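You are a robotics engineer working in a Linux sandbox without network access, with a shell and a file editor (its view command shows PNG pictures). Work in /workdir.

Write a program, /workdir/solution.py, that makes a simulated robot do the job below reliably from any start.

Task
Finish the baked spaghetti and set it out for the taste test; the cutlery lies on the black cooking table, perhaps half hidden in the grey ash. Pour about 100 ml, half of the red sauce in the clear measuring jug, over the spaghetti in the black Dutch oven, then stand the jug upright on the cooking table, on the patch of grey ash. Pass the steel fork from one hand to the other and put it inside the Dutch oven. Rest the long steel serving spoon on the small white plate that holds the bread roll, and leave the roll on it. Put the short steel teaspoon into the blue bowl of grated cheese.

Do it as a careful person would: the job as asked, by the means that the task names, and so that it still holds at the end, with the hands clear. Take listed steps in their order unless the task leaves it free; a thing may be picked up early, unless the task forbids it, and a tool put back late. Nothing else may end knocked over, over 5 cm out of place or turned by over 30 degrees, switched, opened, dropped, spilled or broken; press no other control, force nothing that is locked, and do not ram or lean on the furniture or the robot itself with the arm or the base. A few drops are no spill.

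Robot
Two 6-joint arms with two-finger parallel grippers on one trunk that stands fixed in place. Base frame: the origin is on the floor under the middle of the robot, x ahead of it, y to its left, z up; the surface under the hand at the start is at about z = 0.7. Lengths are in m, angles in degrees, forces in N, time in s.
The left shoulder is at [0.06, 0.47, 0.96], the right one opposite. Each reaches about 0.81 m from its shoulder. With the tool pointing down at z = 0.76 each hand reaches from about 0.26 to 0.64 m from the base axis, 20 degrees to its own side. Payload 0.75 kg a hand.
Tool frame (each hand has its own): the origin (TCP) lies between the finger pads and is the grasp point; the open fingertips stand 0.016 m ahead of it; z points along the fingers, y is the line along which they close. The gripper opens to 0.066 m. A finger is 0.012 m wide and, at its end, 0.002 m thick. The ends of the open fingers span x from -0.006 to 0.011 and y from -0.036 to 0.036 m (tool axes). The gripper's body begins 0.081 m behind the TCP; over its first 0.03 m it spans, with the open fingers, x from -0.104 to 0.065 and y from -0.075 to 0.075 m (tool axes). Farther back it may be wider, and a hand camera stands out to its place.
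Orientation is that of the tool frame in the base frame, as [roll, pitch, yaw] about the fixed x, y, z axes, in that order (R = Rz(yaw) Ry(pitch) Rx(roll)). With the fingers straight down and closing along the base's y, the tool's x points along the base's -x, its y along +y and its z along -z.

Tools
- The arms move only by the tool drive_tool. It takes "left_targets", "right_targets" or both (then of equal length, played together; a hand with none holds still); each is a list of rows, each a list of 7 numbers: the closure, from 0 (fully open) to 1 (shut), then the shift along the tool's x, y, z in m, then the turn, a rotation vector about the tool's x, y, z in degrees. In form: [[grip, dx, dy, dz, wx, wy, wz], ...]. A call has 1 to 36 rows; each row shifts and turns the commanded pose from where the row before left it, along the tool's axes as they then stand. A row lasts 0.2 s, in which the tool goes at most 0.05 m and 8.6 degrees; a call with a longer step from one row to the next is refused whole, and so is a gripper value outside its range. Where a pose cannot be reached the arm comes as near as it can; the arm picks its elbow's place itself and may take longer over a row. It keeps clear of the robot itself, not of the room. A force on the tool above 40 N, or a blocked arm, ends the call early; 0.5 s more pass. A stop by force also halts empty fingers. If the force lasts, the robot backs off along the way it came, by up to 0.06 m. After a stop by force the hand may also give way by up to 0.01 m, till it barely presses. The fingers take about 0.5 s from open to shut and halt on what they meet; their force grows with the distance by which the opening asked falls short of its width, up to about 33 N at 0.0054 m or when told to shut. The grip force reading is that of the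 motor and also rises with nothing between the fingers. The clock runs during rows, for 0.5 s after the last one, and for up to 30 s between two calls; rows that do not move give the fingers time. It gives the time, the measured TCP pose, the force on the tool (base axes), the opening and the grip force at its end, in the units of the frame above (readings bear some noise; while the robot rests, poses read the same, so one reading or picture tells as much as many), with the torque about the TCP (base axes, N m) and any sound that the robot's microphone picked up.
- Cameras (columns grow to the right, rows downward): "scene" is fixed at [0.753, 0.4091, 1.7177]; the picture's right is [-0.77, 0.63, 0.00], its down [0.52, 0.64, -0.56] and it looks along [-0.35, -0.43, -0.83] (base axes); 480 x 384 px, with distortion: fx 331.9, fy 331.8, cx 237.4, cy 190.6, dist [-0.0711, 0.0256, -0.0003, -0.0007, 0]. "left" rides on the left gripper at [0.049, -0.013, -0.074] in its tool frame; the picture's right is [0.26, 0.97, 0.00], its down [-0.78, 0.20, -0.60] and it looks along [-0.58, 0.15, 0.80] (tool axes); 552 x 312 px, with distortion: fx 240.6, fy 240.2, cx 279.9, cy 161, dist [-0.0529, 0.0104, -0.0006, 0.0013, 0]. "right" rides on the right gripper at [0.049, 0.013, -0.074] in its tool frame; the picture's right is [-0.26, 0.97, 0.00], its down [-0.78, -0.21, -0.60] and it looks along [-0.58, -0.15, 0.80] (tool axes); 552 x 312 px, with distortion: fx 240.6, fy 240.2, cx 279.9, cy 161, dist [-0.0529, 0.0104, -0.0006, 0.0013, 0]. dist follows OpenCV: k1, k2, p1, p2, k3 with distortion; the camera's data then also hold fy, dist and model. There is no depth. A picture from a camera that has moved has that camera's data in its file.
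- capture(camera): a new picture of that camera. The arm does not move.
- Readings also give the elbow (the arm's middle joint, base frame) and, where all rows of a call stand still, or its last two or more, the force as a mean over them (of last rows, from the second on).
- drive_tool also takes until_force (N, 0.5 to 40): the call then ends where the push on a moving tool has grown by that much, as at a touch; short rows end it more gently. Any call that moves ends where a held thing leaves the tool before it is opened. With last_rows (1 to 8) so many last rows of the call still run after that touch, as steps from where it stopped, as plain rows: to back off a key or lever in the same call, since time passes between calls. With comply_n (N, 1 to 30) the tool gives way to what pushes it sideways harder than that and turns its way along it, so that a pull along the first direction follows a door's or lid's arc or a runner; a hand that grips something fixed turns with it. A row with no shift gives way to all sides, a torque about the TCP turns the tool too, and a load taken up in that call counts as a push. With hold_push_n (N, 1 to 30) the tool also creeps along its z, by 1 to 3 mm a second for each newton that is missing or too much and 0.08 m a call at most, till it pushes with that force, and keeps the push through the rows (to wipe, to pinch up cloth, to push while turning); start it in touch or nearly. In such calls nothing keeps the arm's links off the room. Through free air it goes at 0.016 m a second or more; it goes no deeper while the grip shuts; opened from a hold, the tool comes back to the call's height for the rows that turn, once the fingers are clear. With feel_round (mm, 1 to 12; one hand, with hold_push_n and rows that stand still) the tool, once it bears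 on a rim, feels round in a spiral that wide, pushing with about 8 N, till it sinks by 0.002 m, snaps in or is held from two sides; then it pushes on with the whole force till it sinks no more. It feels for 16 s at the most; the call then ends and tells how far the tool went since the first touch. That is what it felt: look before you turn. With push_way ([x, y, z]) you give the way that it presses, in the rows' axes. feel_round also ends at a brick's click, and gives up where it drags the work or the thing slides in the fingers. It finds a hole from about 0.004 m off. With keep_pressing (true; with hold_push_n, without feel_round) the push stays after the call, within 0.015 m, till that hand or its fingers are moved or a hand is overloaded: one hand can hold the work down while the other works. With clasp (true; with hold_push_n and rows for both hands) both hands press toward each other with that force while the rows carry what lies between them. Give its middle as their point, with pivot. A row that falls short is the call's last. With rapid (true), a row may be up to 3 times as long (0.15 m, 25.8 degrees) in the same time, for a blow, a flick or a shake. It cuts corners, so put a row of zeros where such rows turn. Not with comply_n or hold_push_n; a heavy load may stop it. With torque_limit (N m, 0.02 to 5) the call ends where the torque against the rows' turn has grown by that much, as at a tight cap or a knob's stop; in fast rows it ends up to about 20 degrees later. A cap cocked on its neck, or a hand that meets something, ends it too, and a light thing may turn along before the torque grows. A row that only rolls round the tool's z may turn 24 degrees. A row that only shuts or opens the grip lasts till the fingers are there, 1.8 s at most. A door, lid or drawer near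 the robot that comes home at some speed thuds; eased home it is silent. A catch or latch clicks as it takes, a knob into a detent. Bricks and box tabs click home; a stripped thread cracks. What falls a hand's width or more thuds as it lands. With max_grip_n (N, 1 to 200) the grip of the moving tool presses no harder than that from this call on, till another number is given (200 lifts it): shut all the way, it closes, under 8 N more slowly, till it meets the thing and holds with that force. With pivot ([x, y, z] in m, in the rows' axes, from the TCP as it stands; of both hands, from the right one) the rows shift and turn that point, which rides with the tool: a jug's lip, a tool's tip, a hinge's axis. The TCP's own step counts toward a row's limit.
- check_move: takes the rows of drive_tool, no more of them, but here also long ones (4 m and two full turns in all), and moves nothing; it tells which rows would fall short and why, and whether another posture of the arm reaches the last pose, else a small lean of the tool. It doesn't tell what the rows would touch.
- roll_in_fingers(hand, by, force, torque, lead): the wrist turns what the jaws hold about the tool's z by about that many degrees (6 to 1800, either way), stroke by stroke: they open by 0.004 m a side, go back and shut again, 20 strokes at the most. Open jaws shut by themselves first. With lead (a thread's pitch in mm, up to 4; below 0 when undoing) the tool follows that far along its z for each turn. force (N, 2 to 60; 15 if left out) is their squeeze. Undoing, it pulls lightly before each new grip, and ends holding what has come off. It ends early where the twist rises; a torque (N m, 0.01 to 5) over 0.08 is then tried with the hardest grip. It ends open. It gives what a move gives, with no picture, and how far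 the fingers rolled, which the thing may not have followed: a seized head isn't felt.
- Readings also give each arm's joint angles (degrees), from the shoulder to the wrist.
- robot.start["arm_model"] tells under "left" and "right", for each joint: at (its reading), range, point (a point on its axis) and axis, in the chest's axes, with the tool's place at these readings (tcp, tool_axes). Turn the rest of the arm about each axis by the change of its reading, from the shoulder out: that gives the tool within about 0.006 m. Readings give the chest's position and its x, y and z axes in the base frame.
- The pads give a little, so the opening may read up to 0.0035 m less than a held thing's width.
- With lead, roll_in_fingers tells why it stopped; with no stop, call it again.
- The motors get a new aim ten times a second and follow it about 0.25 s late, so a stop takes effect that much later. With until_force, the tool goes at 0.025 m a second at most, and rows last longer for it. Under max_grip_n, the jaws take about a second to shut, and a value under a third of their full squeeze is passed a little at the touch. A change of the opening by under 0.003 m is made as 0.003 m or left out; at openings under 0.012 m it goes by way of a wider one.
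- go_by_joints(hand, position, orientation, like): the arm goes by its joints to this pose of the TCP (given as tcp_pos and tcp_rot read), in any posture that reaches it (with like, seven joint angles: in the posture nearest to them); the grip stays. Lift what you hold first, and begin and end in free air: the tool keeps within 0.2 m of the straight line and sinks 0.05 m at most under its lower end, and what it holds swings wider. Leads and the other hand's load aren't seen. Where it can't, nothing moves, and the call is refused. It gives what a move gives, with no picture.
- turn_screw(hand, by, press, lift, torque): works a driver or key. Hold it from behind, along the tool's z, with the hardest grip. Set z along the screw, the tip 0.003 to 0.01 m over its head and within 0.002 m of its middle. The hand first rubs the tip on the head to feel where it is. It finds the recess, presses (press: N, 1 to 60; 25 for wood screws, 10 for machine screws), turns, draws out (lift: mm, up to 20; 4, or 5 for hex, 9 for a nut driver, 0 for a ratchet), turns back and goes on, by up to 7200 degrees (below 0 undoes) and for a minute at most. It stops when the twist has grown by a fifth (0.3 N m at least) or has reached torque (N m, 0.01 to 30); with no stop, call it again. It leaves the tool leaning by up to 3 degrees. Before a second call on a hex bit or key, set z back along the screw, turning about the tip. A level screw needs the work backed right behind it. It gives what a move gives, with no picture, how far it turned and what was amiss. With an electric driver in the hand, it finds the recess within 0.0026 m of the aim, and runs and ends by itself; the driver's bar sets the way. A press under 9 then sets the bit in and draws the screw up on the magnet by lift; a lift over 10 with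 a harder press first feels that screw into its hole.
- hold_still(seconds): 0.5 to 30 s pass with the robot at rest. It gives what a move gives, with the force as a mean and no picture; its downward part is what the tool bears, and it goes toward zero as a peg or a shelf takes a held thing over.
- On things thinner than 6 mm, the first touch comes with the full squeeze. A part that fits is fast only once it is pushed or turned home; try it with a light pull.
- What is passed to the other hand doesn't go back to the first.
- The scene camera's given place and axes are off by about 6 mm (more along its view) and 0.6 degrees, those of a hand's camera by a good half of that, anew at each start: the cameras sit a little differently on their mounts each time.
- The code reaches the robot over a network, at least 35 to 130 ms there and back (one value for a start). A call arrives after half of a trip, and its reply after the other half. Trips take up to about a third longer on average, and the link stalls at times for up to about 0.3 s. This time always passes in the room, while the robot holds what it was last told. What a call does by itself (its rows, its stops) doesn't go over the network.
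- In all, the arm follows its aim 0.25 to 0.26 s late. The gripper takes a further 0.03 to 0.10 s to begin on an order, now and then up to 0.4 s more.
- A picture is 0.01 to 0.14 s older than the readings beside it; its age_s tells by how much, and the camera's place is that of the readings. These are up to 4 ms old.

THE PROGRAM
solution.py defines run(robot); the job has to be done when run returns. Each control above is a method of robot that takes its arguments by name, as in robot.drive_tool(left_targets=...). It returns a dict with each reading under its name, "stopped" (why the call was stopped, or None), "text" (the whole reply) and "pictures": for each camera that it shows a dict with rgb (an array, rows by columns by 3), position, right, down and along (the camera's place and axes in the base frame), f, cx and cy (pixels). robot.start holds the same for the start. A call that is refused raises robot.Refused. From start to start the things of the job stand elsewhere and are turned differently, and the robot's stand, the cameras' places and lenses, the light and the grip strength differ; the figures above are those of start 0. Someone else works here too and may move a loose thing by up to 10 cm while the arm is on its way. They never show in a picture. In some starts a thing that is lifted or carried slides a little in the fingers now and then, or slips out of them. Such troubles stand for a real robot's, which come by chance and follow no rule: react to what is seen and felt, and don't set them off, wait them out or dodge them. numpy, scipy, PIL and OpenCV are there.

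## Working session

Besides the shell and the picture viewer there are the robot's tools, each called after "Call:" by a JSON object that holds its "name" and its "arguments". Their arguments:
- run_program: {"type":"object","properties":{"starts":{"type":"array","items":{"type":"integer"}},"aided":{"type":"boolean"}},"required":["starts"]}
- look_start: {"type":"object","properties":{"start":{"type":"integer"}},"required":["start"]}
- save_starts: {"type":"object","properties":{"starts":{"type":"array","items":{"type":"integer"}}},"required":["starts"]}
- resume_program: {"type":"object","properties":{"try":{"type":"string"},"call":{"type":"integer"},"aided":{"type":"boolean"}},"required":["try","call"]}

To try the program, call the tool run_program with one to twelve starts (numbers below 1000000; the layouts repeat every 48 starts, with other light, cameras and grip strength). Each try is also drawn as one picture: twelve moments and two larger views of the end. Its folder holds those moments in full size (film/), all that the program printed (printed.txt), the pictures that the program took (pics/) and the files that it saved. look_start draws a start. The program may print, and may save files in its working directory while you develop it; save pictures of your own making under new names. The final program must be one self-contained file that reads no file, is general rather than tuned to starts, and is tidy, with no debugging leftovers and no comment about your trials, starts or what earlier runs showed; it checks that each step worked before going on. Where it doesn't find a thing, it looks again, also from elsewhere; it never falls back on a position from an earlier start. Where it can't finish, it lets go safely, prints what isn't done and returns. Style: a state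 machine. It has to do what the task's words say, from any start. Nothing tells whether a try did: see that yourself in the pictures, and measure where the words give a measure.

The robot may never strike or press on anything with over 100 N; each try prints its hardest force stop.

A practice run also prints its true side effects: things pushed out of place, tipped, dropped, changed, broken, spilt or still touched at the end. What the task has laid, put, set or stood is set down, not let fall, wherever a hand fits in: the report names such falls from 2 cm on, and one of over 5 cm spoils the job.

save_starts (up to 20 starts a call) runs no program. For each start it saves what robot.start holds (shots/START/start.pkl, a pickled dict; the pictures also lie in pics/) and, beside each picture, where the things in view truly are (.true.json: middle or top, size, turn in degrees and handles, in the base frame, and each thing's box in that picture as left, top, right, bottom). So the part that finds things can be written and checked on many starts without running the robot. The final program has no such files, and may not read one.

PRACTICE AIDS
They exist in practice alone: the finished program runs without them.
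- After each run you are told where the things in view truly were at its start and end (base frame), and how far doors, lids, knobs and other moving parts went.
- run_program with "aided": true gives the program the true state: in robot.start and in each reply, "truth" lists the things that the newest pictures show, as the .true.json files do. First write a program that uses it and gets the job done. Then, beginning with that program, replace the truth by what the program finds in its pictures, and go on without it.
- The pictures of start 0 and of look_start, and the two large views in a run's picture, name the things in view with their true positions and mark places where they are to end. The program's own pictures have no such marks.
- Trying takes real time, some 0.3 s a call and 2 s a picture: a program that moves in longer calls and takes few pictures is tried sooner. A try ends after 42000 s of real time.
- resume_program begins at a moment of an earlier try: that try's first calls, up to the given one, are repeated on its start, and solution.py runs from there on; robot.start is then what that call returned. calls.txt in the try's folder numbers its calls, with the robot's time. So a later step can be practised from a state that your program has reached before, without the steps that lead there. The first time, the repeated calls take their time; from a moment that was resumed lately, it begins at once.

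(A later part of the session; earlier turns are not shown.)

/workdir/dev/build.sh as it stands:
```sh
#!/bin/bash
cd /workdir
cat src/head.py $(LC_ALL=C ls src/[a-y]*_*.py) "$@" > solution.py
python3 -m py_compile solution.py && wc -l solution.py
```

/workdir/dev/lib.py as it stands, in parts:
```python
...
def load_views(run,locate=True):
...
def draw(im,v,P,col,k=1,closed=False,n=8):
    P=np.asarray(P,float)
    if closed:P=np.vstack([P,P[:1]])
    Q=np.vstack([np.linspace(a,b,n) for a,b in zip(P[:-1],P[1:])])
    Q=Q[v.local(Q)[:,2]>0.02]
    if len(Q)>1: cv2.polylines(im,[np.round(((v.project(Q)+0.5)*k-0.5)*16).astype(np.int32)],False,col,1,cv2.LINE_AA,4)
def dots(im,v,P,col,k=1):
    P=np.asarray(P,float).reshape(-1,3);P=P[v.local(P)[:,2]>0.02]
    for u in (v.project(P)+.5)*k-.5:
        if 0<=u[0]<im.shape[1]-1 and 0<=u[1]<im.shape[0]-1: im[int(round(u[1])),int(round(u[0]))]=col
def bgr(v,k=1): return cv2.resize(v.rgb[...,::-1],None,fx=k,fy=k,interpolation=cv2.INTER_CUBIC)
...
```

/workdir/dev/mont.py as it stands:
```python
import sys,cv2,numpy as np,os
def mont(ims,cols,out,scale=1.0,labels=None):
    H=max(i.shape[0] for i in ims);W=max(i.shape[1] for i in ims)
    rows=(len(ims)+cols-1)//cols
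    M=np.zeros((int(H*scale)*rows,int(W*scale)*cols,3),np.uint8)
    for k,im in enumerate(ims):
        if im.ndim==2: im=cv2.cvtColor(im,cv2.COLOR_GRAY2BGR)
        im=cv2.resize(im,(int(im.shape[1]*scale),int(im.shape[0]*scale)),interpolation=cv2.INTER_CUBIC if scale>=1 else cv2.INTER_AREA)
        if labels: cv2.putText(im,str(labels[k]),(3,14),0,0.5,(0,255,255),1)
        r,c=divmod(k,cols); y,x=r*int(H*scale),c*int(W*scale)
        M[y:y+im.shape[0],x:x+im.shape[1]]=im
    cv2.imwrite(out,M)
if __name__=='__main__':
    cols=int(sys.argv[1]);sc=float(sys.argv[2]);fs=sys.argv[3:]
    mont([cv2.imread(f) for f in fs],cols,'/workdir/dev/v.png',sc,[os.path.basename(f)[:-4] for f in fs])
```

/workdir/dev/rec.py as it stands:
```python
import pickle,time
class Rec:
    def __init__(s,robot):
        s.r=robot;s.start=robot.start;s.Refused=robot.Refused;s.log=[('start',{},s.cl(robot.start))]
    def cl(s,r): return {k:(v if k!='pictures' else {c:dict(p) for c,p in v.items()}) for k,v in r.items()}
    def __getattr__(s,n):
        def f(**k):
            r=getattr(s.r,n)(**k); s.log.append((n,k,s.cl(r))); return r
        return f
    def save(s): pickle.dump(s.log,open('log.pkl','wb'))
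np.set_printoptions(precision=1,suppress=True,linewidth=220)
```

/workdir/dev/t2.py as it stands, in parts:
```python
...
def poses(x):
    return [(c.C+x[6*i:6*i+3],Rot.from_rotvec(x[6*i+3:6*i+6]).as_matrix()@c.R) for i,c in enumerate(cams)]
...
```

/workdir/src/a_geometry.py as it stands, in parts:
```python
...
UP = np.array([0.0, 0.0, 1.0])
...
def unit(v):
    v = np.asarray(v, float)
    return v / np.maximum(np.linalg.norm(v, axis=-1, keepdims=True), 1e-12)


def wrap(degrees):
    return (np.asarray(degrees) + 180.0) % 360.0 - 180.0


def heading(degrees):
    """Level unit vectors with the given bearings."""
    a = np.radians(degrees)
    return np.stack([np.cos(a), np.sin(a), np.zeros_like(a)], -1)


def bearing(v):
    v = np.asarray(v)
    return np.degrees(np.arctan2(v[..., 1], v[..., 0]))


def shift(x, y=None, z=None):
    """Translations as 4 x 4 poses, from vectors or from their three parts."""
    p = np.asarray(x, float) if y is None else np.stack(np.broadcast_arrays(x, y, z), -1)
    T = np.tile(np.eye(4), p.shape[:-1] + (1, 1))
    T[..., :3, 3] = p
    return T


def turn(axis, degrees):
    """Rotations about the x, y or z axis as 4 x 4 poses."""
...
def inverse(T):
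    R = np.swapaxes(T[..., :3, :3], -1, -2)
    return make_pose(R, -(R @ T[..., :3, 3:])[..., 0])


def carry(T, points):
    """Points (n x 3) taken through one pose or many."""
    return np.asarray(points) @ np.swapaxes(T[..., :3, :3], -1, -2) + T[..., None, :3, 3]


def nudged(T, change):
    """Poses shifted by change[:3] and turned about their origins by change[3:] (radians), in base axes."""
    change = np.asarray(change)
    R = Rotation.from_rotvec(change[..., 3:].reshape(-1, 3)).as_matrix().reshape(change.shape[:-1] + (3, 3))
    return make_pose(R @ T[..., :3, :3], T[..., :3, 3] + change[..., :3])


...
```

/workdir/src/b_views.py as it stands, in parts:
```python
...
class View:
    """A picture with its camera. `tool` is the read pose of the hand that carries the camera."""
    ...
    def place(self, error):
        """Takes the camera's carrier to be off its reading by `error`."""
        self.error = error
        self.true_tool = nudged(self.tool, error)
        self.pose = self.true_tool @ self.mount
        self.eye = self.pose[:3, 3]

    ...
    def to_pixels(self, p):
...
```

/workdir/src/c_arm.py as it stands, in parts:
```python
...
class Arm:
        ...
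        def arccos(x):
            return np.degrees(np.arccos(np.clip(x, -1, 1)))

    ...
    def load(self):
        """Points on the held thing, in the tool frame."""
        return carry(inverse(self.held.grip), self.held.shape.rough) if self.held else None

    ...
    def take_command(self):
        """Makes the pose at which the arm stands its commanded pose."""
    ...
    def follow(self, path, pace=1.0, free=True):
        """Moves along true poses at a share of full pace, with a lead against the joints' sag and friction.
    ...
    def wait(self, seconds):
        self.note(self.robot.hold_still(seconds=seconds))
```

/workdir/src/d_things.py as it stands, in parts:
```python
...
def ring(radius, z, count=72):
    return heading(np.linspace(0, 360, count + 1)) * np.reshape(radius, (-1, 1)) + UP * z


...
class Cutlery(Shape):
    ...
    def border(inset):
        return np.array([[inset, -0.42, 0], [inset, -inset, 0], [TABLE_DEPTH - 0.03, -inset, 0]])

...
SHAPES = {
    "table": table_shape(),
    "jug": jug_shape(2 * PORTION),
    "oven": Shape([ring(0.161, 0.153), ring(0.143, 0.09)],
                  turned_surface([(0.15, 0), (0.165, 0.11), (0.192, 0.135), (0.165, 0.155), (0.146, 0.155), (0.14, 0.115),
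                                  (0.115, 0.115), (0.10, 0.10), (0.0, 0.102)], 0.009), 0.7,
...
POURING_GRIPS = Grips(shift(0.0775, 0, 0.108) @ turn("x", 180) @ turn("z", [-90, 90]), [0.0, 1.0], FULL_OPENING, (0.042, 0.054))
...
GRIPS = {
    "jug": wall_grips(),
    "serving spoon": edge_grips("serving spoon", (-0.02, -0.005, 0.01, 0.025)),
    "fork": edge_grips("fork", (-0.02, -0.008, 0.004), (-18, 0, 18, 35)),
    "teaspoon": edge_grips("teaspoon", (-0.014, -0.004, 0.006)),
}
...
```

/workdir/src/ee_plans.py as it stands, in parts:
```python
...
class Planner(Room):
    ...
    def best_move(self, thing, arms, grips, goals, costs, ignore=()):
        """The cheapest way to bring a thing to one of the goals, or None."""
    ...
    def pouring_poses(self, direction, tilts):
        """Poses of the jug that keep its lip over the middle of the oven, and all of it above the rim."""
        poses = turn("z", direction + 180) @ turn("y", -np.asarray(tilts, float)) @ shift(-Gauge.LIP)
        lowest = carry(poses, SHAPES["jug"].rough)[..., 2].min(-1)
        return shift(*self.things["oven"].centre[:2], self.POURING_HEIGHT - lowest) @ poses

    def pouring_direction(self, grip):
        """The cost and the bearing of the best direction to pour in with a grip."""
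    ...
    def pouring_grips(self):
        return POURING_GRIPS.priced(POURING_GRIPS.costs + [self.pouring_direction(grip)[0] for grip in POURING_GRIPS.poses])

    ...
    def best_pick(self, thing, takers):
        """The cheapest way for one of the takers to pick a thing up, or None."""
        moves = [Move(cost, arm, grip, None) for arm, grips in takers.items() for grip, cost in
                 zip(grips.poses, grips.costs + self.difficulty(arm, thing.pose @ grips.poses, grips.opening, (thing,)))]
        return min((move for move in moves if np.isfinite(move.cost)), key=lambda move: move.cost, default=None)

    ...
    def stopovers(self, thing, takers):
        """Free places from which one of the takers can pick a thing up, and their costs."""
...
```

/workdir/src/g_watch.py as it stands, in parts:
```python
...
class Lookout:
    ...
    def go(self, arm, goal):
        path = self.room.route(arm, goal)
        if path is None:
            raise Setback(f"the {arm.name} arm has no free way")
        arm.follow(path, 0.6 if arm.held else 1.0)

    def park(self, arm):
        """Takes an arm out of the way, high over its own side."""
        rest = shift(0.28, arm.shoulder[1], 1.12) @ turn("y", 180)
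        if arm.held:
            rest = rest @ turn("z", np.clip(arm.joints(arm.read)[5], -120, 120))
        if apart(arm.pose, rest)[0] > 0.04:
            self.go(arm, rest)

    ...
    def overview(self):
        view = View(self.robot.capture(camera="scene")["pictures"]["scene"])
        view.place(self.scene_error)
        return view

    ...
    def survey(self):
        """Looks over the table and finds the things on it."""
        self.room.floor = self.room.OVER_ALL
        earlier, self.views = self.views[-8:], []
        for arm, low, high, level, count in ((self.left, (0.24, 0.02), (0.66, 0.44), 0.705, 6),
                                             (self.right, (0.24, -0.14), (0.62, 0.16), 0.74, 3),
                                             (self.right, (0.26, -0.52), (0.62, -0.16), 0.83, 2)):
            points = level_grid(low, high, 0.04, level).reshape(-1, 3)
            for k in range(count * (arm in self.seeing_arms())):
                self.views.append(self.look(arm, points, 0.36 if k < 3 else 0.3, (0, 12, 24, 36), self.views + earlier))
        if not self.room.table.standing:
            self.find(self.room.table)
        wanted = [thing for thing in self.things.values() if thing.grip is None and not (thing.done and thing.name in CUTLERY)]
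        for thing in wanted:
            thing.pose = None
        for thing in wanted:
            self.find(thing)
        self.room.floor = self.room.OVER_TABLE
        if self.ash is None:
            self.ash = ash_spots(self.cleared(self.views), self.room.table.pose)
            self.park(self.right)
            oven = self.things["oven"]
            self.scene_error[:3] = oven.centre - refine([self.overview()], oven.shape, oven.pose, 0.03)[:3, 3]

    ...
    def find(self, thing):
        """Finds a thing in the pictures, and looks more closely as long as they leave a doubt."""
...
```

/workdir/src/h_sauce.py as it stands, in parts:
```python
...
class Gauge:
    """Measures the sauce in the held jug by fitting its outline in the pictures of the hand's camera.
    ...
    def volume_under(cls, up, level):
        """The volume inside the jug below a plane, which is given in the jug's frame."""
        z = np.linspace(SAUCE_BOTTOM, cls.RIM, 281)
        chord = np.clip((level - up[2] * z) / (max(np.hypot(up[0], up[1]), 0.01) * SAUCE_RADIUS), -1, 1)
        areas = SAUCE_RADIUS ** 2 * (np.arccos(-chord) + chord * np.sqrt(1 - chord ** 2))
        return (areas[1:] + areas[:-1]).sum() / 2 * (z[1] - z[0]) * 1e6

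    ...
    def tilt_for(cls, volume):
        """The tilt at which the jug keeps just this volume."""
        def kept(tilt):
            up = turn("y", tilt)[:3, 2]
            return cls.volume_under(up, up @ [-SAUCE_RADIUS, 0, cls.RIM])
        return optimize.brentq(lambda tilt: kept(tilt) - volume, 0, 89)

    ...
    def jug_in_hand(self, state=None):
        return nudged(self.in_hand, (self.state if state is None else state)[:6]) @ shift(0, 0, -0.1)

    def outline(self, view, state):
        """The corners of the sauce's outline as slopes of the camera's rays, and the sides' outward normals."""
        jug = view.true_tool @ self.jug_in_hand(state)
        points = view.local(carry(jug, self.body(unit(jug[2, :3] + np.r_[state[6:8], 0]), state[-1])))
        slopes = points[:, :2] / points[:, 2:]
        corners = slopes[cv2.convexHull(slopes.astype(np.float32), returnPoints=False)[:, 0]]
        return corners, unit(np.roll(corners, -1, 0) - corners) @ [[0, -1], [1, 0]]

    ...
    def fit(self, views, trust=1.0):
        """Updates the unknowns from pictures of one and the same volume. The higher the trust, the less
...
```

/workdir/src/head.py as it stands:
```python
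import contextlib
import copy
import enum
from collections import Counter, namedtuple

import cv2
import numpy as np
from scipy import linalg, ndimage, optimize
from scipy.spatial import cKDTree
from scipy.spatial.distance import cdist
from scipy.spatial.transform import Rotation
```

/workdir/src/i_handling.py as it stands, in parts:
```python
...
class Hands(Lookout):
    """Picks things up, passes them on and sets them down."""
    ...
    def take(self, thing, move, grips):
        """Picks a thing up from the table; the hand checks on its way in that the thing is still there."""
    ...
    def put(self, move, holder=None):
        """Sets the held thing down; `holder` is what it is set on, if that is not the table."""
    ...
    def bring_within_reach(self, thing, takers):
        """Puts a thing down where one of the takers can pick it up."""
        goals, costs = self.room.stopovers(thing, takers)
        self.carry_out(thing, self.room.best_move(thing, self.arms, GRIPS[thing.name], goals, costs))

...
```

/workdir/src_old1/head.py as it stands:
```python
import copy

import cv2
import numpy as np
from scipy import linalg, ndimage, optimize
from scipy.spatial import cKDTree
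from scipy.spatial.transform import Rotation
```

```bash
cd /workdir && python3 - <<'E'
import re
p='src/g_watch.py';s=open(p).read()
s=s.replace('''        for thing in wanted:
            self.find(thing)
        self.room.floor = self.room.OVER_TABLE
''','''        for thing in wanted:
            self.find(thing)
            if thing.name == "jug":
                self.room.floor = self.room.OVER_TABLE
        self.room.floor = self.room.OVER_TABLE
''')
open(p,'w').write(s)
E
cat > dev/exp7.py <<'E'
import time,traceback
def run(robot):
    robot=Rec(robot)
    try: exp(robot)
    except Exception: print(traceback.format_exc()[-700:])
    finally: robot.save()
def exp(robot):
    W=Hands(robot);P=W.room;L,R=W.arms
    for a in W.arms: a.take_command()
    W.survey();print('views',len(W.views),{k[:4]:round(t.strength,2) for k,t in W.things.items()})
    J=W.things['jug'];G=P.pouring_grips();m=P.best_pick(J,{R:G})
    if m is None: W.bring_within_reach(J,{R:G});m=P.best_pick(J,{R:G})
    W.take(J,m,G);print('opening',R.opening)
    d=P.pouring_direction(J.grip)[1]
    W.go(R,P.pouring_poses(d,[0])[0]@J.grip)
    now=0
    def tilt(t,pace):
        nonlocal now
        R.follow(P.pouring_poses(d,np.linspace(now,t,int(abs(t-now)/2)+2))@J.grip,pace);now=t
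    g=Gauge(J.grip,200);V=[]
    for t in (30,45,60):
        tilt(t,.4);R.wait(.5);V.append(View(robot.capture(camera='right')['pictures']['right'],R))
    n=g.fit(V);print('full',g.state*np.r_[[1e3]*3,[57.3]*5,1],n);J.grip=inverse(g.jug_in_hand())
    for t in np.arange(66,84,1.5):
        tilt(t,.1);s=''
        for w in (0,1.5,3):
            if w: R.wait(w)
            v=View(robot.capture(camera='right')['pictures']['right'],R);n=g.fit([v],3);s+=f' {g.volume:.0f}({n[0]})'
        jug=v.true_tool@g.jug_in_hand();print(t,f'{np.degrees(np.arccos(unit(jug[2,:3]+np.r_[g.state[6:8],0])[2])):.1f}',s,f'pred {Gauge.tilt_for(max(g.volume,5)):.1f}')
        if g.volume<105:break
    W.overview()
    V=[]
    for t in (60,45,30):
        tilt(t,.4);R.wait(.5);V.append(View(robot.capture(camera='right')['pictures']['right'],R))
    n=g.fit(V);print('left',g.state*np.r_[[1e3]*3,[57.3]*5,1],n)
    tilt(0,.5)
    goals,costs=P.stopovers(J,{L:GRIPS['jug']});W.put(P.best_move(J,W.arms,G,goals,costs));W.park(R)
E
dev/build.sh dev/rec.py dev/exp7.py
```

```text
1796 solution.py
```

Call:
{"name": "run_program", "arguments": {"starts": [0,12], "aided": true}}

```text
start 0: the program ran to its end; ended at 242 s after 119 calls; force stops 0; side effects: none; picture: runs/013_start0/film.png
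truly, at the start (base frame, m): measuring jug middle [0.263, -0.01, 0.772], turned -81.0 degrees; dutch oven middle [0.361, -0.349, 0.777], turned -74.0 degrees; cooking table coal spot top [0.4, 0.18, 0.7], turned -90.0 degrees; fork middle [0.284, 0.351, 0.711], turned -3.0 degrees; serving spoon middle [0.362, 0.163, 0.711], turned 14.0 degrees; bread plate middle [0.48, 0.0, 0.71], turned -90.0 degrees; teaspoon middle [0.28, 0.265, 0.707], turned 0.0 degrees; parmesan bowl middle [0.511, 0.356, 0.728], turned -50.0 degrees; cheesy meatball middle [0.332, -0.217, 0.799]; plain meatball middle [0.3, -0.227, 0.791]; cheesy meatball middle [0.276, -0.257, 0.801]; baked spaghetti serving middle [0.336, -0.24, 0.769]; baked spaghetti serving middle [0.394, -0.243, 0.767]; cheesy meatball middle [0.25, -0.279, 0.792]; baked spaghetti serving middle [0.288, -0.26, 0.768]; wire bail middle [0.453, -0.326, 0.835], turned to -0.0 degrees (shut 0.0, open 90.0)
truly, at the end (base frame, m): measuring jug middle [0.297, 0.01, 0.772], turned -92.0 degrees; dutch oven middle [0.361, -0.349, 0.777], turned -74.0 degrees; cooking table coal spot top [0.4, 0.18, 0.7], turned -90.0 degrees; fork middle [0.284, 0.351, 0.711], turned -3.0 degrees; serving spoon middle [0.362, 0.163, 0.711], turned 14.0 degrees; bread plate middle [0.48, 0.0, 0.71], turned -90.0 degrees; teaspoon middle [0.28, 0.265, 0.707], turned 0.0 degrees; parmesan bowl middle [0.511, 0.356, 0.728], turned -50.0 degrees; cheesy meatball middle [0.324, -0.46, 0.787]; cheesy meatball middle [0.241, -0.396, 0.786]; plain meatball middle [0.391, -0.468, 0.787]; baked spaghetti serving middle [0.325, -0.449, 0.766]; wire bail middle [0.453, -0.326, 0.835], turned to -0.0 degrees (shut 0.0, open 90.0); baked spaghetti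 serving middle [0.329, -0.381, 0.77]; baked spaghetti serving middle [0.259, -0.382, 0.768]; baked spaghetti serving middle [0.392, -0.385, 0.767]
truly, parts that move: wire bail turns from 0 (shut) to 90 (open) degrees: -0 at the start, -0 to -0 on the way, -0 at the end
views 11 {'oven': np.float64(0.88), 'plat': np.float64(0.92), 'roll': 1.0, 'bowl': np.float64(0.81), 'jug': 1.0, 'serv': 1.0, 'fork': np.float64(0.91), 'teas': 1.0}
opening 0.0473
full [  6.5   4.3  -9.   -1.9  -2.    0.1  -4.2   2.2 191.2] [264, 240, 300]
66.0 63.7  174(260) 199(284) 201(268) pred 72.2
67.5 64.9  190(280) 183(240) 184(276) pred 73.3
69.0 66.4  172(232) 168(228) 160(284) pred 74.8
70.5 68.5  161(276) 153(264) 144(280) pred 75.8
72.0 67.4  146(252) 129(228) 136(264) pred 76.4
73.5 71.3  119(192) 123(240) 121(236) pred 77.4
75.0 73.1  88(228) 103(240) 99(284) pred 79.0
left [ 5.3 -4.   4.1 -4.6 -1.2  0.2 -2.5  1.8 92.5] [296, 292, 300]

start 12: the program ran to its end; ended at 265 s after 136 calls; force stops 0; side effects: none; picture: runs/013_start12/film.png
truly, at the start (base frame, m): measuring jug middle [0.365, -0.03, 0.772], turned 180.0 degrees; dutch oven middle [0.497, -0.31, 0.777], turned -95.0 degrees; cooking table coal spot top [0.5, 0.18, 0.7], turned -90.0 degrees; fork middle [0.504, 0.309, 0.711], turned 82.0 degrees; serving spoon middle [0.46, 0.11, 0.711], turned 0.0 degrees; bread plate middle [0.58, 0.0, 0.71], turned -90.0 degrees; teaspoon middle [0.406, 0.219, 0.707], turned -50.0 degrees; parmesan bowl middle [0.599, 0.261, 0.728], turned 2.0 degrees; cheesy meatball middle [0.418, -0.204, 0.792]; cheesy meatball middle [0.451, -0.193, 0.801]; plain meatball middle [0.484, -0.174, 0.791]; cheesy meatball middle [0.368, -0.311, 0.786]; baked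 spaghetti serving middle [0.415, -0.238, 0.765]; cheesy meatball middle [0.517, -0.177, 0.799]; baked spaghetti serving middle [0.461, -0.201, 0.768]; baked spaghetti serving middle [0.39, -0.304, 0.768]
truly, at the end (base frame, m): measuring jug middle [0.357, -0.019, 0.772], turned 177.0 degrees; dutch oven middle [0.497, -0.31, 0.777], turned -95.0 degrees; cooking table coal spot top [0.5, 0.18, 0.7], turned -90.0 degrees; fork middle [0.504, 0.309, 0.711], turned 82.0 degrees; serving spoon middle [0.46, 0.11, 0.711], turned 0.0 degrees; bread plate middle [0.58, 0.0, 0.71], turned -90.0 degrees; teaspoon middle [0.406, 0.219, 0.707], turned -50.0 degrees; parmesan bowl middle [0.599, 0.261, 0.728], turned 2.0 degrees; cheesy meatball middle [0.422, -0.4, 0.787]; cheesy meatball middle [0.368, -0.311, 0.786]; baked spaghetti serving middle [0.428, -0.39, 0.766]; plain meatball middle [0.482, -0.432, 0.787]; baked spaghetti serving middle [0.39, -0.304, 0.768]; baked spaghetti serving middle [0.456, -0.328, 0.77]; baked spaghetti serving middle [0.512, -0.417, 0.765]; baked spaghetti serving middle [0.513, -0.355, 0.767]
truly, parts that move: wire bail turns from 0 (shut) to 90 (open) degrees: -0 at the start, -0 to -0 on the way, -0 at the end
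views 16 {'oven': np.float64(0.93), 'plat': np.float64(0.88), 'roll': np.float64(0.85), 'bowl': np.float64(0.9), 'jug': np.float64(0.84), 'serv': 1.0, 'fork': np.float64(0.56), 'teas': np.float64(0.89)}
opening 0.0475
full [  6.6  -8.8   1.2  -7.6  -3.1   0.2  -5.8   1.5 210.2] [324, 268, 216]
66.0 59.4  214(312) 214(336) 214(280) pred 71.4
67.5 61.7  211(316) 214(272) 211(256) pred 71.6
69.0 62.3  213(268) 216(304) 218(296) pred 71.2
70.5 64.7  223(292) 214(280) 198(284) pred 72.4
72.0 65.5  195(268) 183(268) 180(292) pred 73.5
73.5 67.6  175(276) 165(264) 159(300) pred 74.8
75.0 67.8  157(268) 153(256) 149(276) pred 75.5
76.5 70.9  146(284) 136(260) 125(244) pred 77.1
78.0 74.4  121(248) 110(272) 99(276) pred 79.0
left [  5.2  -8.5   5.8  -6.3  -2.5  -0.6  -3.2   0.6 105. ] [300, 304, 312]
```

```bash
cd /workdir && ls runs/013_start12/pics | tail -42 | tr '\n' ' '; echo; tail -5 runs/013_start12/printed.txt >/dev/null; python3 - <<'E'
import glob,cv2,sys
sys.path.insert(0,'dev')
from mont import mont
fs=sorted(glob.glob('runs/013_start12/pics/*right.png'))[-34:]
sel=[fs[i] for i in (0,1,2,5,14,17,20,23,26,27,29,31)]
mont([cv2.imread(f) for f in sel],3,'dev/v.png',0.9,[f[-13:-4] for f in sel])
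E
```

```text
108_right.json 108_right.png 110_right.json 110_right.png 113_right.json 113_right.png 115_right.json 115_right.png 117_right.json 117_right.png 119_right.json 119_right.png 122_right.json 122_right.png 124_right.json 124_right.png 126_right.json 126_right.png 128_right.json 128_right.png 130_right.json 130_right.png 133_right.json 133_right.png 135_right.json 135_right.png 137_right.json 137_right.png 139_right.json 139_right.png 142_right.json 142_right.png 143_scene.json 143_scene.png 146_right.json 146_right.png 149_right.json 149_right.png 152_right.json 152_right.png 156_right.json 156_right.png 
```

View /workdir/dev/v.png

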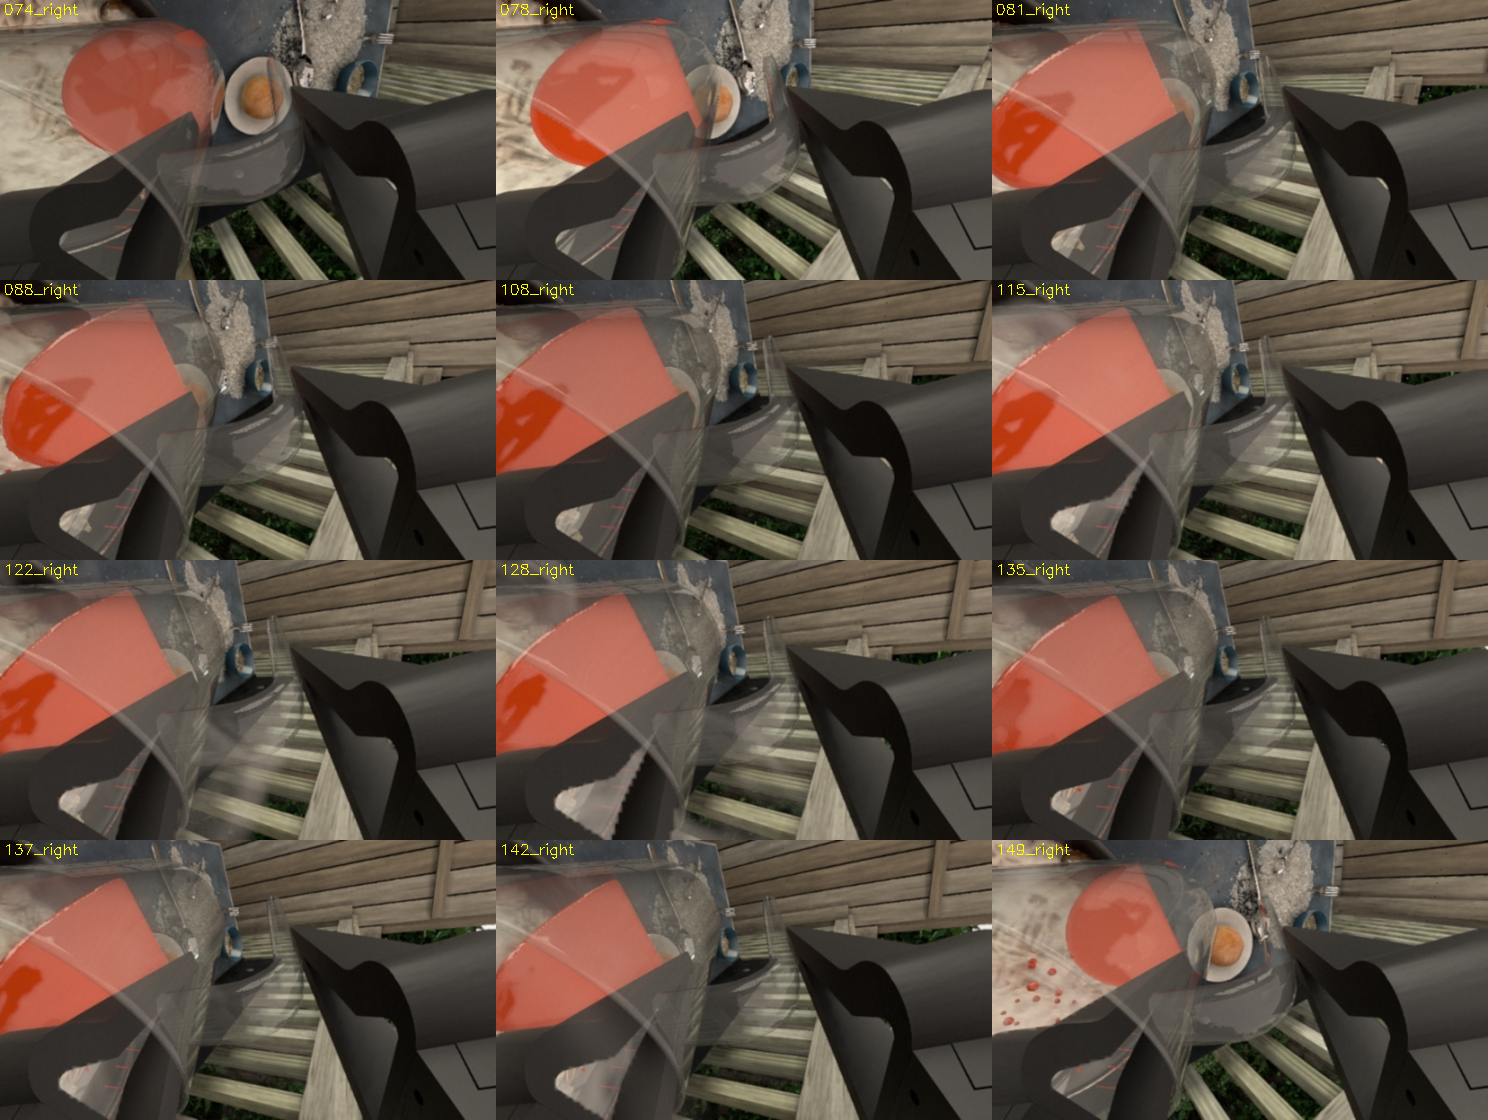

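View /workdir/runs/013_start12/film.png

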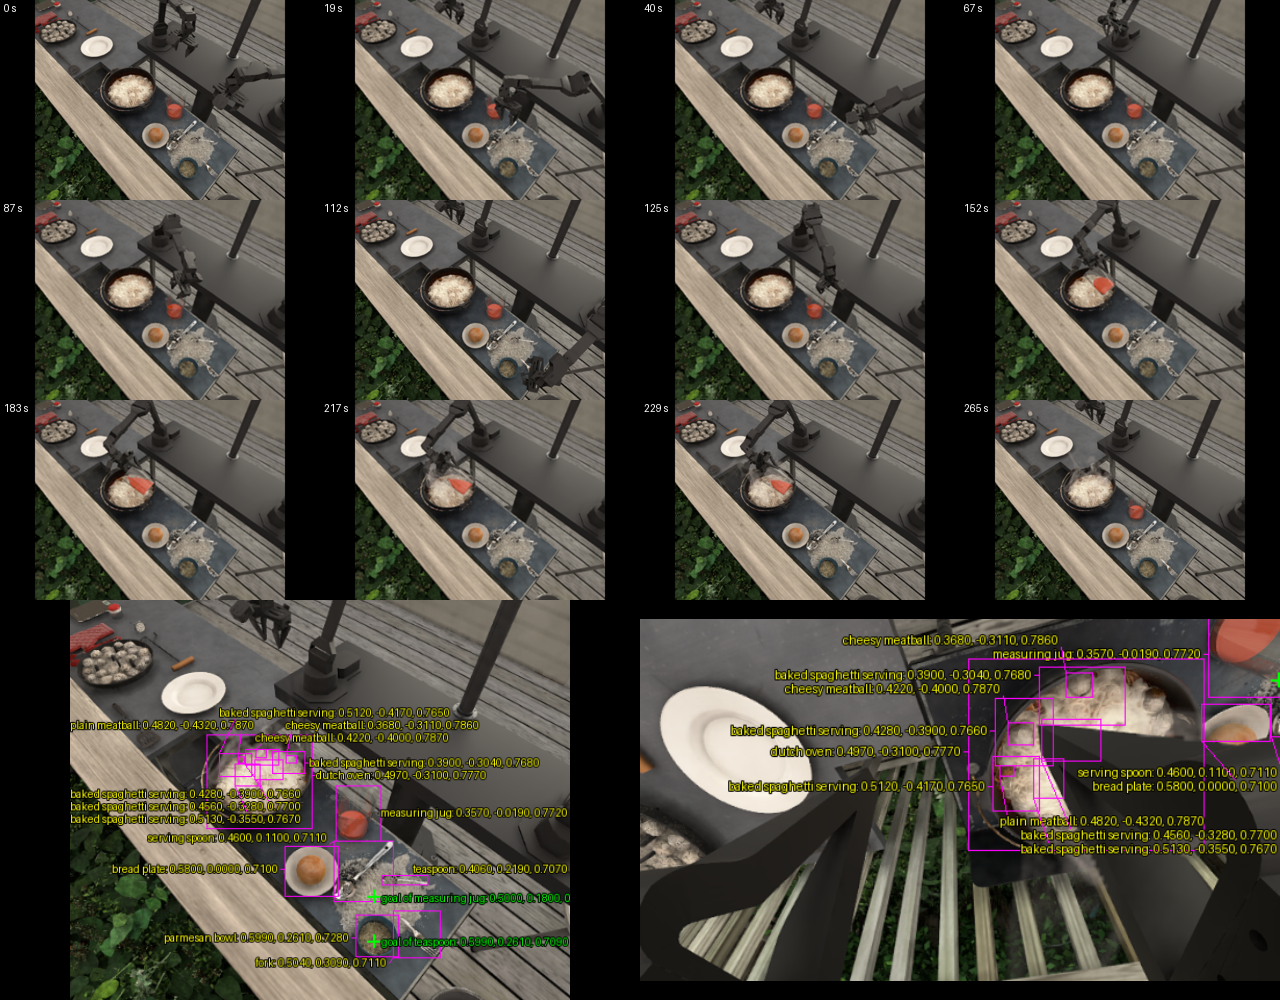

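```bash
cd /workdir && export OMP_NUM_THREADS=1 OPENBLAS_NUM_THREADS=1 && cat > dev/t34.py <<'E'
from lib import *
for run in sys.argv[1:]:
    log,arms,V,M=load_views(run)
    pickle.dump([(v.k,v.name,v.error,v.located) for v in V],open(f'dev/e_{run}.pkl','wb'))
    G=POURING_GRIPS.poses[0]
    for v in V:
        t=[t for t in v.truth or [] if t['name']=='measuring jug']
        if v.name!='right' or not t or t[0]['tilt']<5: continue
        t=t[0];J=v.true_tool@inverse(G);m=nudged(v.tool,v.basis@arms['right'].error_weights)@inverse(G)
        print(v.k,int(v.located),t['tilt'],f'{np.degrees(np.arccos(J[2,2])):.1f} {np.degrees(np.arccos(m[2,2])):.1f}',end=' | ')
    print(t)
E
python3 dev/t34.py 013_start0 013_start12
```

```text
50 1 31 29.5 29.4 | 53 1 46 44.5 44.4 | 56 0 61 59.6 59.5 | 58 1 65 63.9 63.9 | 60 1 65 64.0 64.0 | 62 1 65 64.0 64.0 | 64 1 67 65.5 65.5 | 66 0 67 65.6 65.6 | 68 1 67 65.8 65.6 | 70 1 68 67.0 66.9 | 72 1 68 67.0 67.0 | 74 1 68 67.1 67.0 | 76 1 70 68.8 68.7 | 78 1 70 68.7 68.7 | 80 1 70 68.9 68.8 | 82 1 71 70.0 69.9 | 84 1 71 70.2 70.0 | 86 1 71 70.2 70.0 | 88 1 73 71.9 71.7 | 90 1 73 71.9 71.8 | 92 1 73 72.0 71.9 | 94 1 75 73.6 73.4 | 96 1 75 73.4 73.4 | 98 1 75 73.6 73.5 | 102 1 59 57.6 57.6 | 105 1 44 43.1 43.1 | 108 1 29 28.0 28.0 | [{'name': 'measuring jug', 'centre': [0.292, 0.007, 0.819], 'size': [0.173, 0.12, 0.145], 'yaw': -91.0, 'tilt': 3, 'foot_top_z': [0.743, 0.895], 'handles': [[0.29, -0.074, 0.826]]}]
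57 1 31 28.8 29.0 | 60 1 47 44.7 44.7 | 63 0 63 59.9 60.0 | 65 1 61 58.4 58.4 | 67 1 61 58.4 58.5 | 69 1 61 58.5 58.5 | 71 1 63 60.2 60.2 | 73 1 63 60.2 60.2 | 75 1 63 60.3 60.2 | 77 0 64 61.3 61.3 | 79 1 64 61.4 61.3 | 81 1 64 61.5 61.4 | 83 1 66 63.2 63.1 | 85 1 66 63.2 63.1 | 87 1 66 63.4 63.2 | 89 0 67 64.7 64.6 | 91 1 67 64.7 64.6 | 93 1 67 64.9 64.7 | 95 0 68 66.0 65.9 | 97 1 69 66.1 65.9 | 99 1 69 66.1 66.1 | 101 1 70 67.5 67.4 | 103 1 70 67.6 67.5 | 105 1 70 67.6 67.5 | 107 1 72 69.1 69.0 | 109 1 72 69.1 69.0 | 111 0 72 69.2 69.1 | 113 1 73 70.8 70.8 | 115 1 73 70.9 70.9 | 117 0 73 71.0 70.9 | 121 1 55 52.3 52.4 | 124 1 40 37.7 37.6 | 127 1 25 22.9 22.9 | 130 1 5 8.2 8.2 | {'name': 'measuring jug', 'centre': [0.355, -0.025, 0.825], 'size': [0.173, 0.12, 0.145], 'yaw': 179.0, 'tilt': 5, 'foot_top_z': [0.743, 0.906], 'handles': [[0.274, -0.023, 0.825]]}
```

```bash
cd /workdir && export OMP_NUM_THREADS=1 OPENBLAS_NUM_THREADS=1 && cat > dev/pl.py <<'E'
from lib import *
def pour_views(run):
    f=f'/workdir/dev/e_{run}.pkl'
    if not os.path.exists(f):
        log,arms,V,M=load_views(run);pickle.dump([(v.k,v.name,v.error,v.located) for v in V],open(f,'wb'))
    log,arms,V,M=load_views(run,False)
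    for v,(k,n,e,l) in zip(V,pickle.load(open(f,'rb'))): v.place(e);v.located=l
    out=[]
    for v in V:
        t=[t for t in v.truth or [] if t['name']=='measuring jug'];v.jug=t[0] if t else None
    return log,arms,V
def true_in_hand(V):
    """in-hand pose and frame offset from the truth"""
    P=[v for v in V if v.name=='right' and v.jug and v.jug['tilt']>20]
    base=inverse(POURING_GRIPS.poses[0])@shift(0,0,.1)
    def pose(x): return nudged(base,x[:6])@shift(0,0,-.1)
    def res(x):
        r=[]
        for v in P:
            J=v.true_tool@pose(x);c=carry(J,[[.015,0,.0725]])[0]+x[6:]
            r+=list((c-v.jug['centre'])/.001)+[(np.degrees(np.arccos(J[2,2]))-v.jug['tilt'])/.5,wrap(bearing(J[:3,0])-v.jug['yaw'])/2*np.cos(np.radians(v.jug['tilt']))]
        return np.r_[r,x/np.r_[[.005]*3,[.05]*3,[.01,.01,.002]]]
    x=optimize.least_squares(res,np.zeros(9),x_scale=.01,loss='soft_l1').x
    return x,P
E
cat > dev/t35.py <<'E'
from pl import *
ims=[]
for run in sys.argv[1:]:
    log,arms,V=pour_views(run);x,P=true_in_hand(V);print(x*np.r_[[1e3]*3,[57.3]*3,[1e3]*3])
    g=Gauge(POURING_GRIPS.poses[0],200);g.state[:6]=x[:6]
    for v in P[:3]:
        im=bgr(v,2);J=v.true_tool@g.jug_in_hand()
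        c,_=g.outline(v,g.state);px=((v.to_pixels(np.c_[c,np.ones(len(c))])+.5)*2).astype(np.int32);cv2.polylines(im,[px],True,(0,255,0),1)
        dots(im,v,carry(J,SHAPES['jug'].outline),(255,255,0),2);draw(im,v,carry(J,ring(.047,0)),(255,0,0),2)
        ims.append(im[:,:760])
mont(ims,3,'dev/v.png',.8)
E
python3 dev/t35.py 013_start0 013_start12; python3 - <<'E'
import sys;sys.path.insert(0,'/workdir/dev')
from lib import *
for r in (.0497,.0595,.066,.0715):
    print(r,[round(Gauge.volume_under(turn('y',t)[:3,2],turn('y',t)[:3,2]@[-r,0,.145])) for t in (63,65,67,69,71,73,75,77)])
E
```

```text
[-0.6  0.4  4.6 -1.2 -1.1  1.1 -0.6  1.5  1.3]
[ 0.  -1.2  5.7 -2.6 -1.1  1.6 -0.9  1.4  1.5]
0.0497 [370, 331, 293, 256, 221, 188, 156, 127]
0.0595 [264, 227, 192, 159, 129, 101, 75, 53]
0.066 [204, 170, 138, 109, 82, 59, 39, 23]
0.0715 [159, 128, 99, 74, 52, 34, 19, 8]
```

View /workdir/dev/v.png

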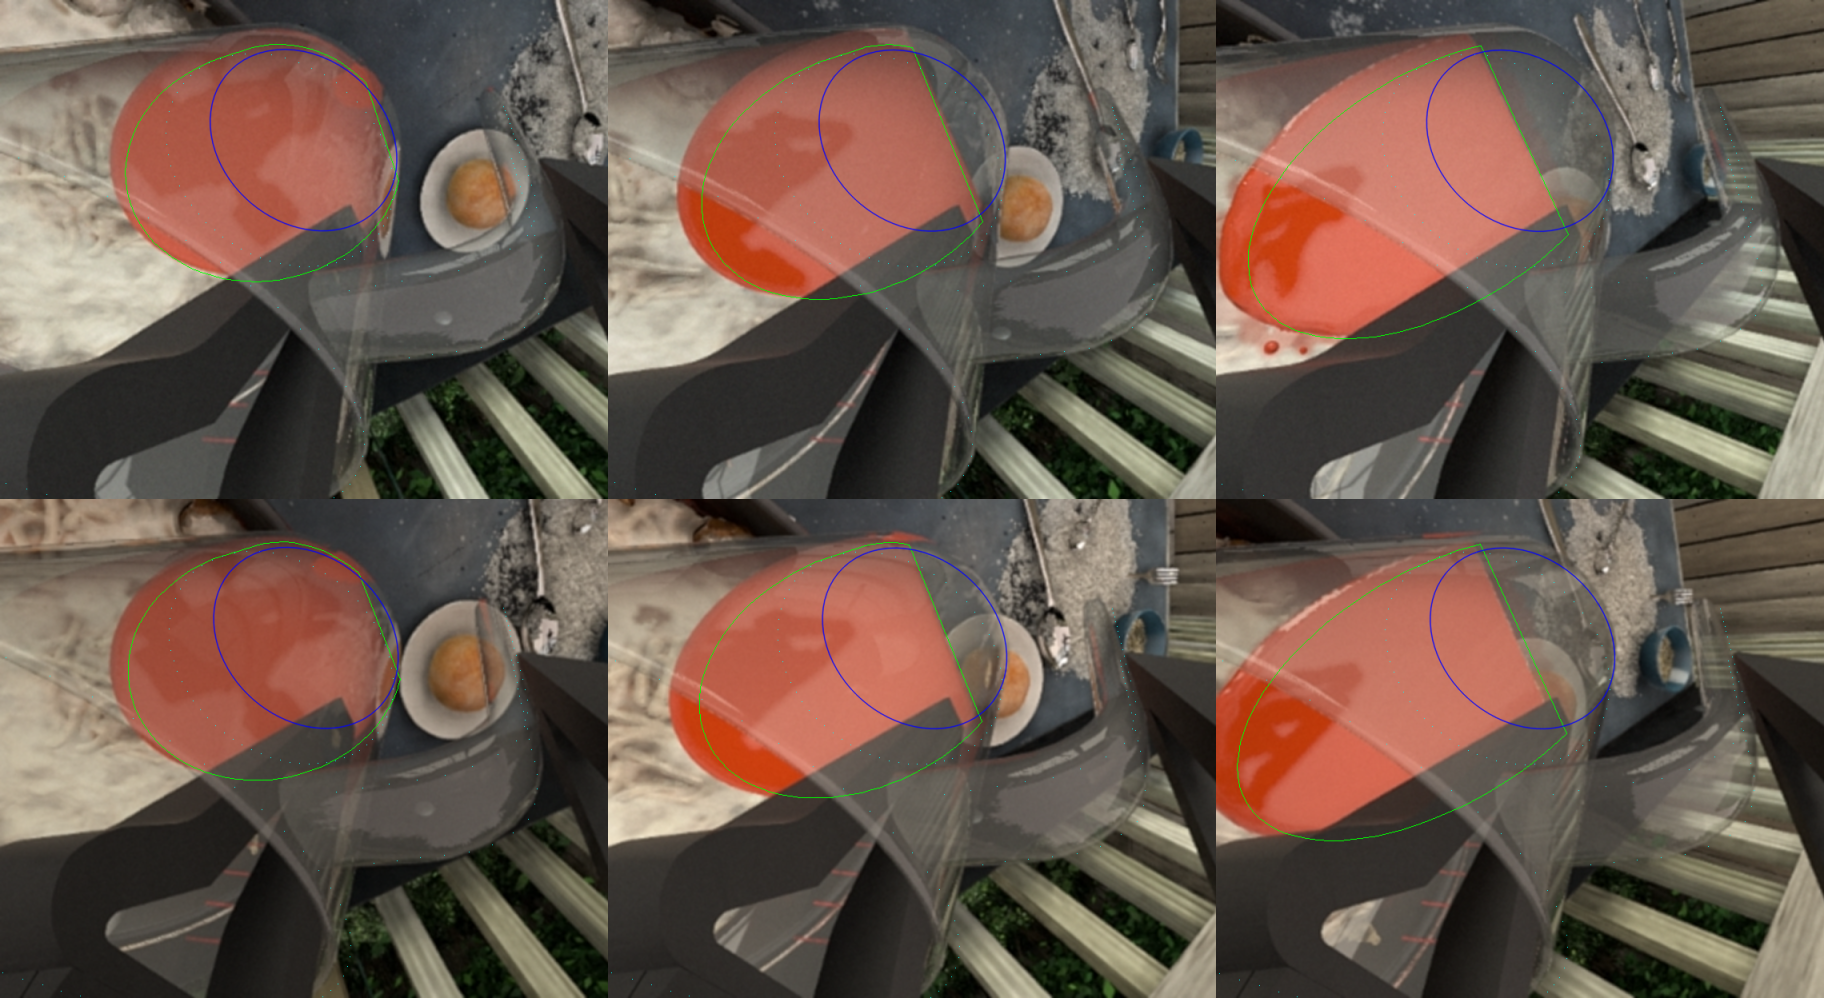

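```bash
cd /workdir && export OMP_NUM_THREADS=1 OPENBLAS_NUM_THREADS=1 && cat > dev/t36.py <<'E'
from pl import *
SH=np.array([.049,.07,0.,.005])
def rad(z): return SH[0]+SH[1]*z+SH[2]*z*z
def vol(up,level):
    z=np.linspace(SH[3],.145,281);r=rad(z)
    c=np.clip((level-up[2]*z)/(max(np.hypot(up[0],up[1]),.01)*r),-1,1);a=r*r*(np.arccos(-c)+c*np.sqrt(1-c*c))
    return (a[1:]+a[:-1]).sum()/2*(z[1]-z[0])*1e6
def body(up,level):
    s=np.hypot(up[0],up[1]);wet=np.degrees(np.arccos(np.clip(-(level-up[2]*SH[3])/(s*rad(SH[3])),-1,1)))
    d=heading(bearing(-up)+np.linspace(-wet,wet,61));z=np.full(61,.05);k=d@up
    for _ in range(8): z=np.clip(z-(rad(z)*k+up[2]*z-level)/np.maximum((SH[1]+2*SH[2]*z)*k+up[2],.02),SH[3],.16)
    return np.vstack([d*rad(SH[3])+SH[3]*UP,d*rad(z)[:,None]+z[:,None]*UP])
class G2(Gauge):
    def body(s,up,level): return body(up,level)
data=[]
for run in sys.argv[1:]:
    log,arms,V=pour_views(run);x,P=true_in_hand(V)
    P=P[:3]+P[5:-3:3]+P[-3:];g=G2(POURING_GRIPS.poses[0],0);lv=[]
    for i,v in enumerate(P):
        g.state[:6]=x[:6];up=(v.true_tool@g.jug_in_hand())[2,:3];guess=200 if i<3 else 100 if i>=len(P)-3 else np.interp(v.jug['tilt'],(65,75),(200,100))
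        lv.append(optimize.brentq(lambda l:vol(up,l)-guess,-.1,.2))
    data.append((g,P,x[:6],np.array(lv)))
p=np.concatenate([SH]+[np.r_[d[2],d[3]] for d in data]);p0=p.copy()
def split(p):
    SH[:]=p[:4];i=4
    for g,P,x,lv in data:
        yield g,P,p[i:i+6],p[i+6:i+6+len(P)],x;i+=6+len(P)
def res(p,B):
    r=[];k=0
    for g,P,x,lv,x0 in split(p):
        for v,l in zip(P,lv):
            c,n=g.outline(v,np.r_[x,0,0,l]);r.append((B[k]@n.T-(c*n).sum(1)).max(1)*240);k+=1
        r.append(3*(x-x0)/np.r_[[.002]*3,np.radians([.3,1,1])])
    return np.concatenate(r+[[p[2]*CURV]])
CURV=float(os.environ.get('CURV',1e4))
for reach in (12,6,3):
    B=[g.border(v,np.r_[x,0,0,l],reach) for g,P,x,lv,_ in split(p) for v,l in zip(P,lv)]
    o=optimize.least_squares(res,p,args=(B,),x_scale=np.r_[.001,.01,.1,.001,np.full(len(p)-4,.005)],loss='cauchy',f_scale=reach/4,max_nfev=12);p=o.x
print('shape',p[:4]*1e3,'median',np.median(np.abs(o.fun)).round(2),len(o.fun))
for g,P,x,lv,x0 in split(p):
    print((x-x0)*np.r_[[1e3]*3,[57.3]*3]);g.state[:6]=x
    for v,l in zip(P,lv):
        up=(v.true_tool@g.jug_in_hand())[2,:3];print(f"{v.jug['tilt']}:{vol(up,l):.0f}(lip {(l-up[2]*.145)/np.hypot(*up[:2])*1e3:.0f})",end=' ')
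    print()
E
python3 dev/t36.py 013_start0 013_start12; CURV=1 python3 dev/t36.py 013_start0 013_start12
```

```text
shape [49.5 49.3 -0.   1.9] median 0.35 2248
[ 4.1 -0.1 -0.1 -0.4  1.3 -0. ]
31:219(lip -192) 46:221(lip -114) 61:203(lip -74) 65:200(lip -65) 67:181(lip -64) 68:151(lip -65) 70:135(lip -63) 71:107(lip -64) 73:95(lip -63) 75:74(lip -62) 59:91(lip -95) 44:89(lip -143) 29:89(lip -236) 
[ 4.5 -2.4  0.1 -0.5 -1.1 -0. ]
31:220(lip -187) 47:223(lip -108) 63:196(lip -71) 61:204(lip -73) 63:200(lip -70) 64:211(lip -66) 66:189(lip -65) 67:170(lip -64) 69:146(lip -65) 70:133(lip -63) 72:108(lip -63) 73:88(lip -63) 55:103(lip -103) 40:101(lip -159) 25:102(lip -272) 
shape [  48.6   84.6 -329.8    2.4] median 0.33 2253
[ 4.  -0.2 -0.  -1.1  1.5 -0. ]
31:214(lip -187) 46:216(lip -112) 61:200(lip -73) 65:196(lip -64) 67:177(lip -63) 68:148(lip -63) 70:131(lip -62) 71:104(lip -63) 73:93(lip -61) 75:73(lip -61) 59:88(lip -93) 44:87(lip -140) 29:88(lip -229) 
[ 4.5 -2.4  0.  -1.3 -0.8  0. ]
31:216(lip -180) 47:217(lip -106) 63:194(lip -69) 61:200(lip -72) 63:197(lip -68) 64:203(lip -65) 66:186(lip -63) 67:165(lip -63) 69:143(lip -63) 70:128(lip -62) 72:106(lip -62) 73:85(lip -61) 55:99(lip -101) 40:99(lip -155) 25:102(lip -261) 
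```

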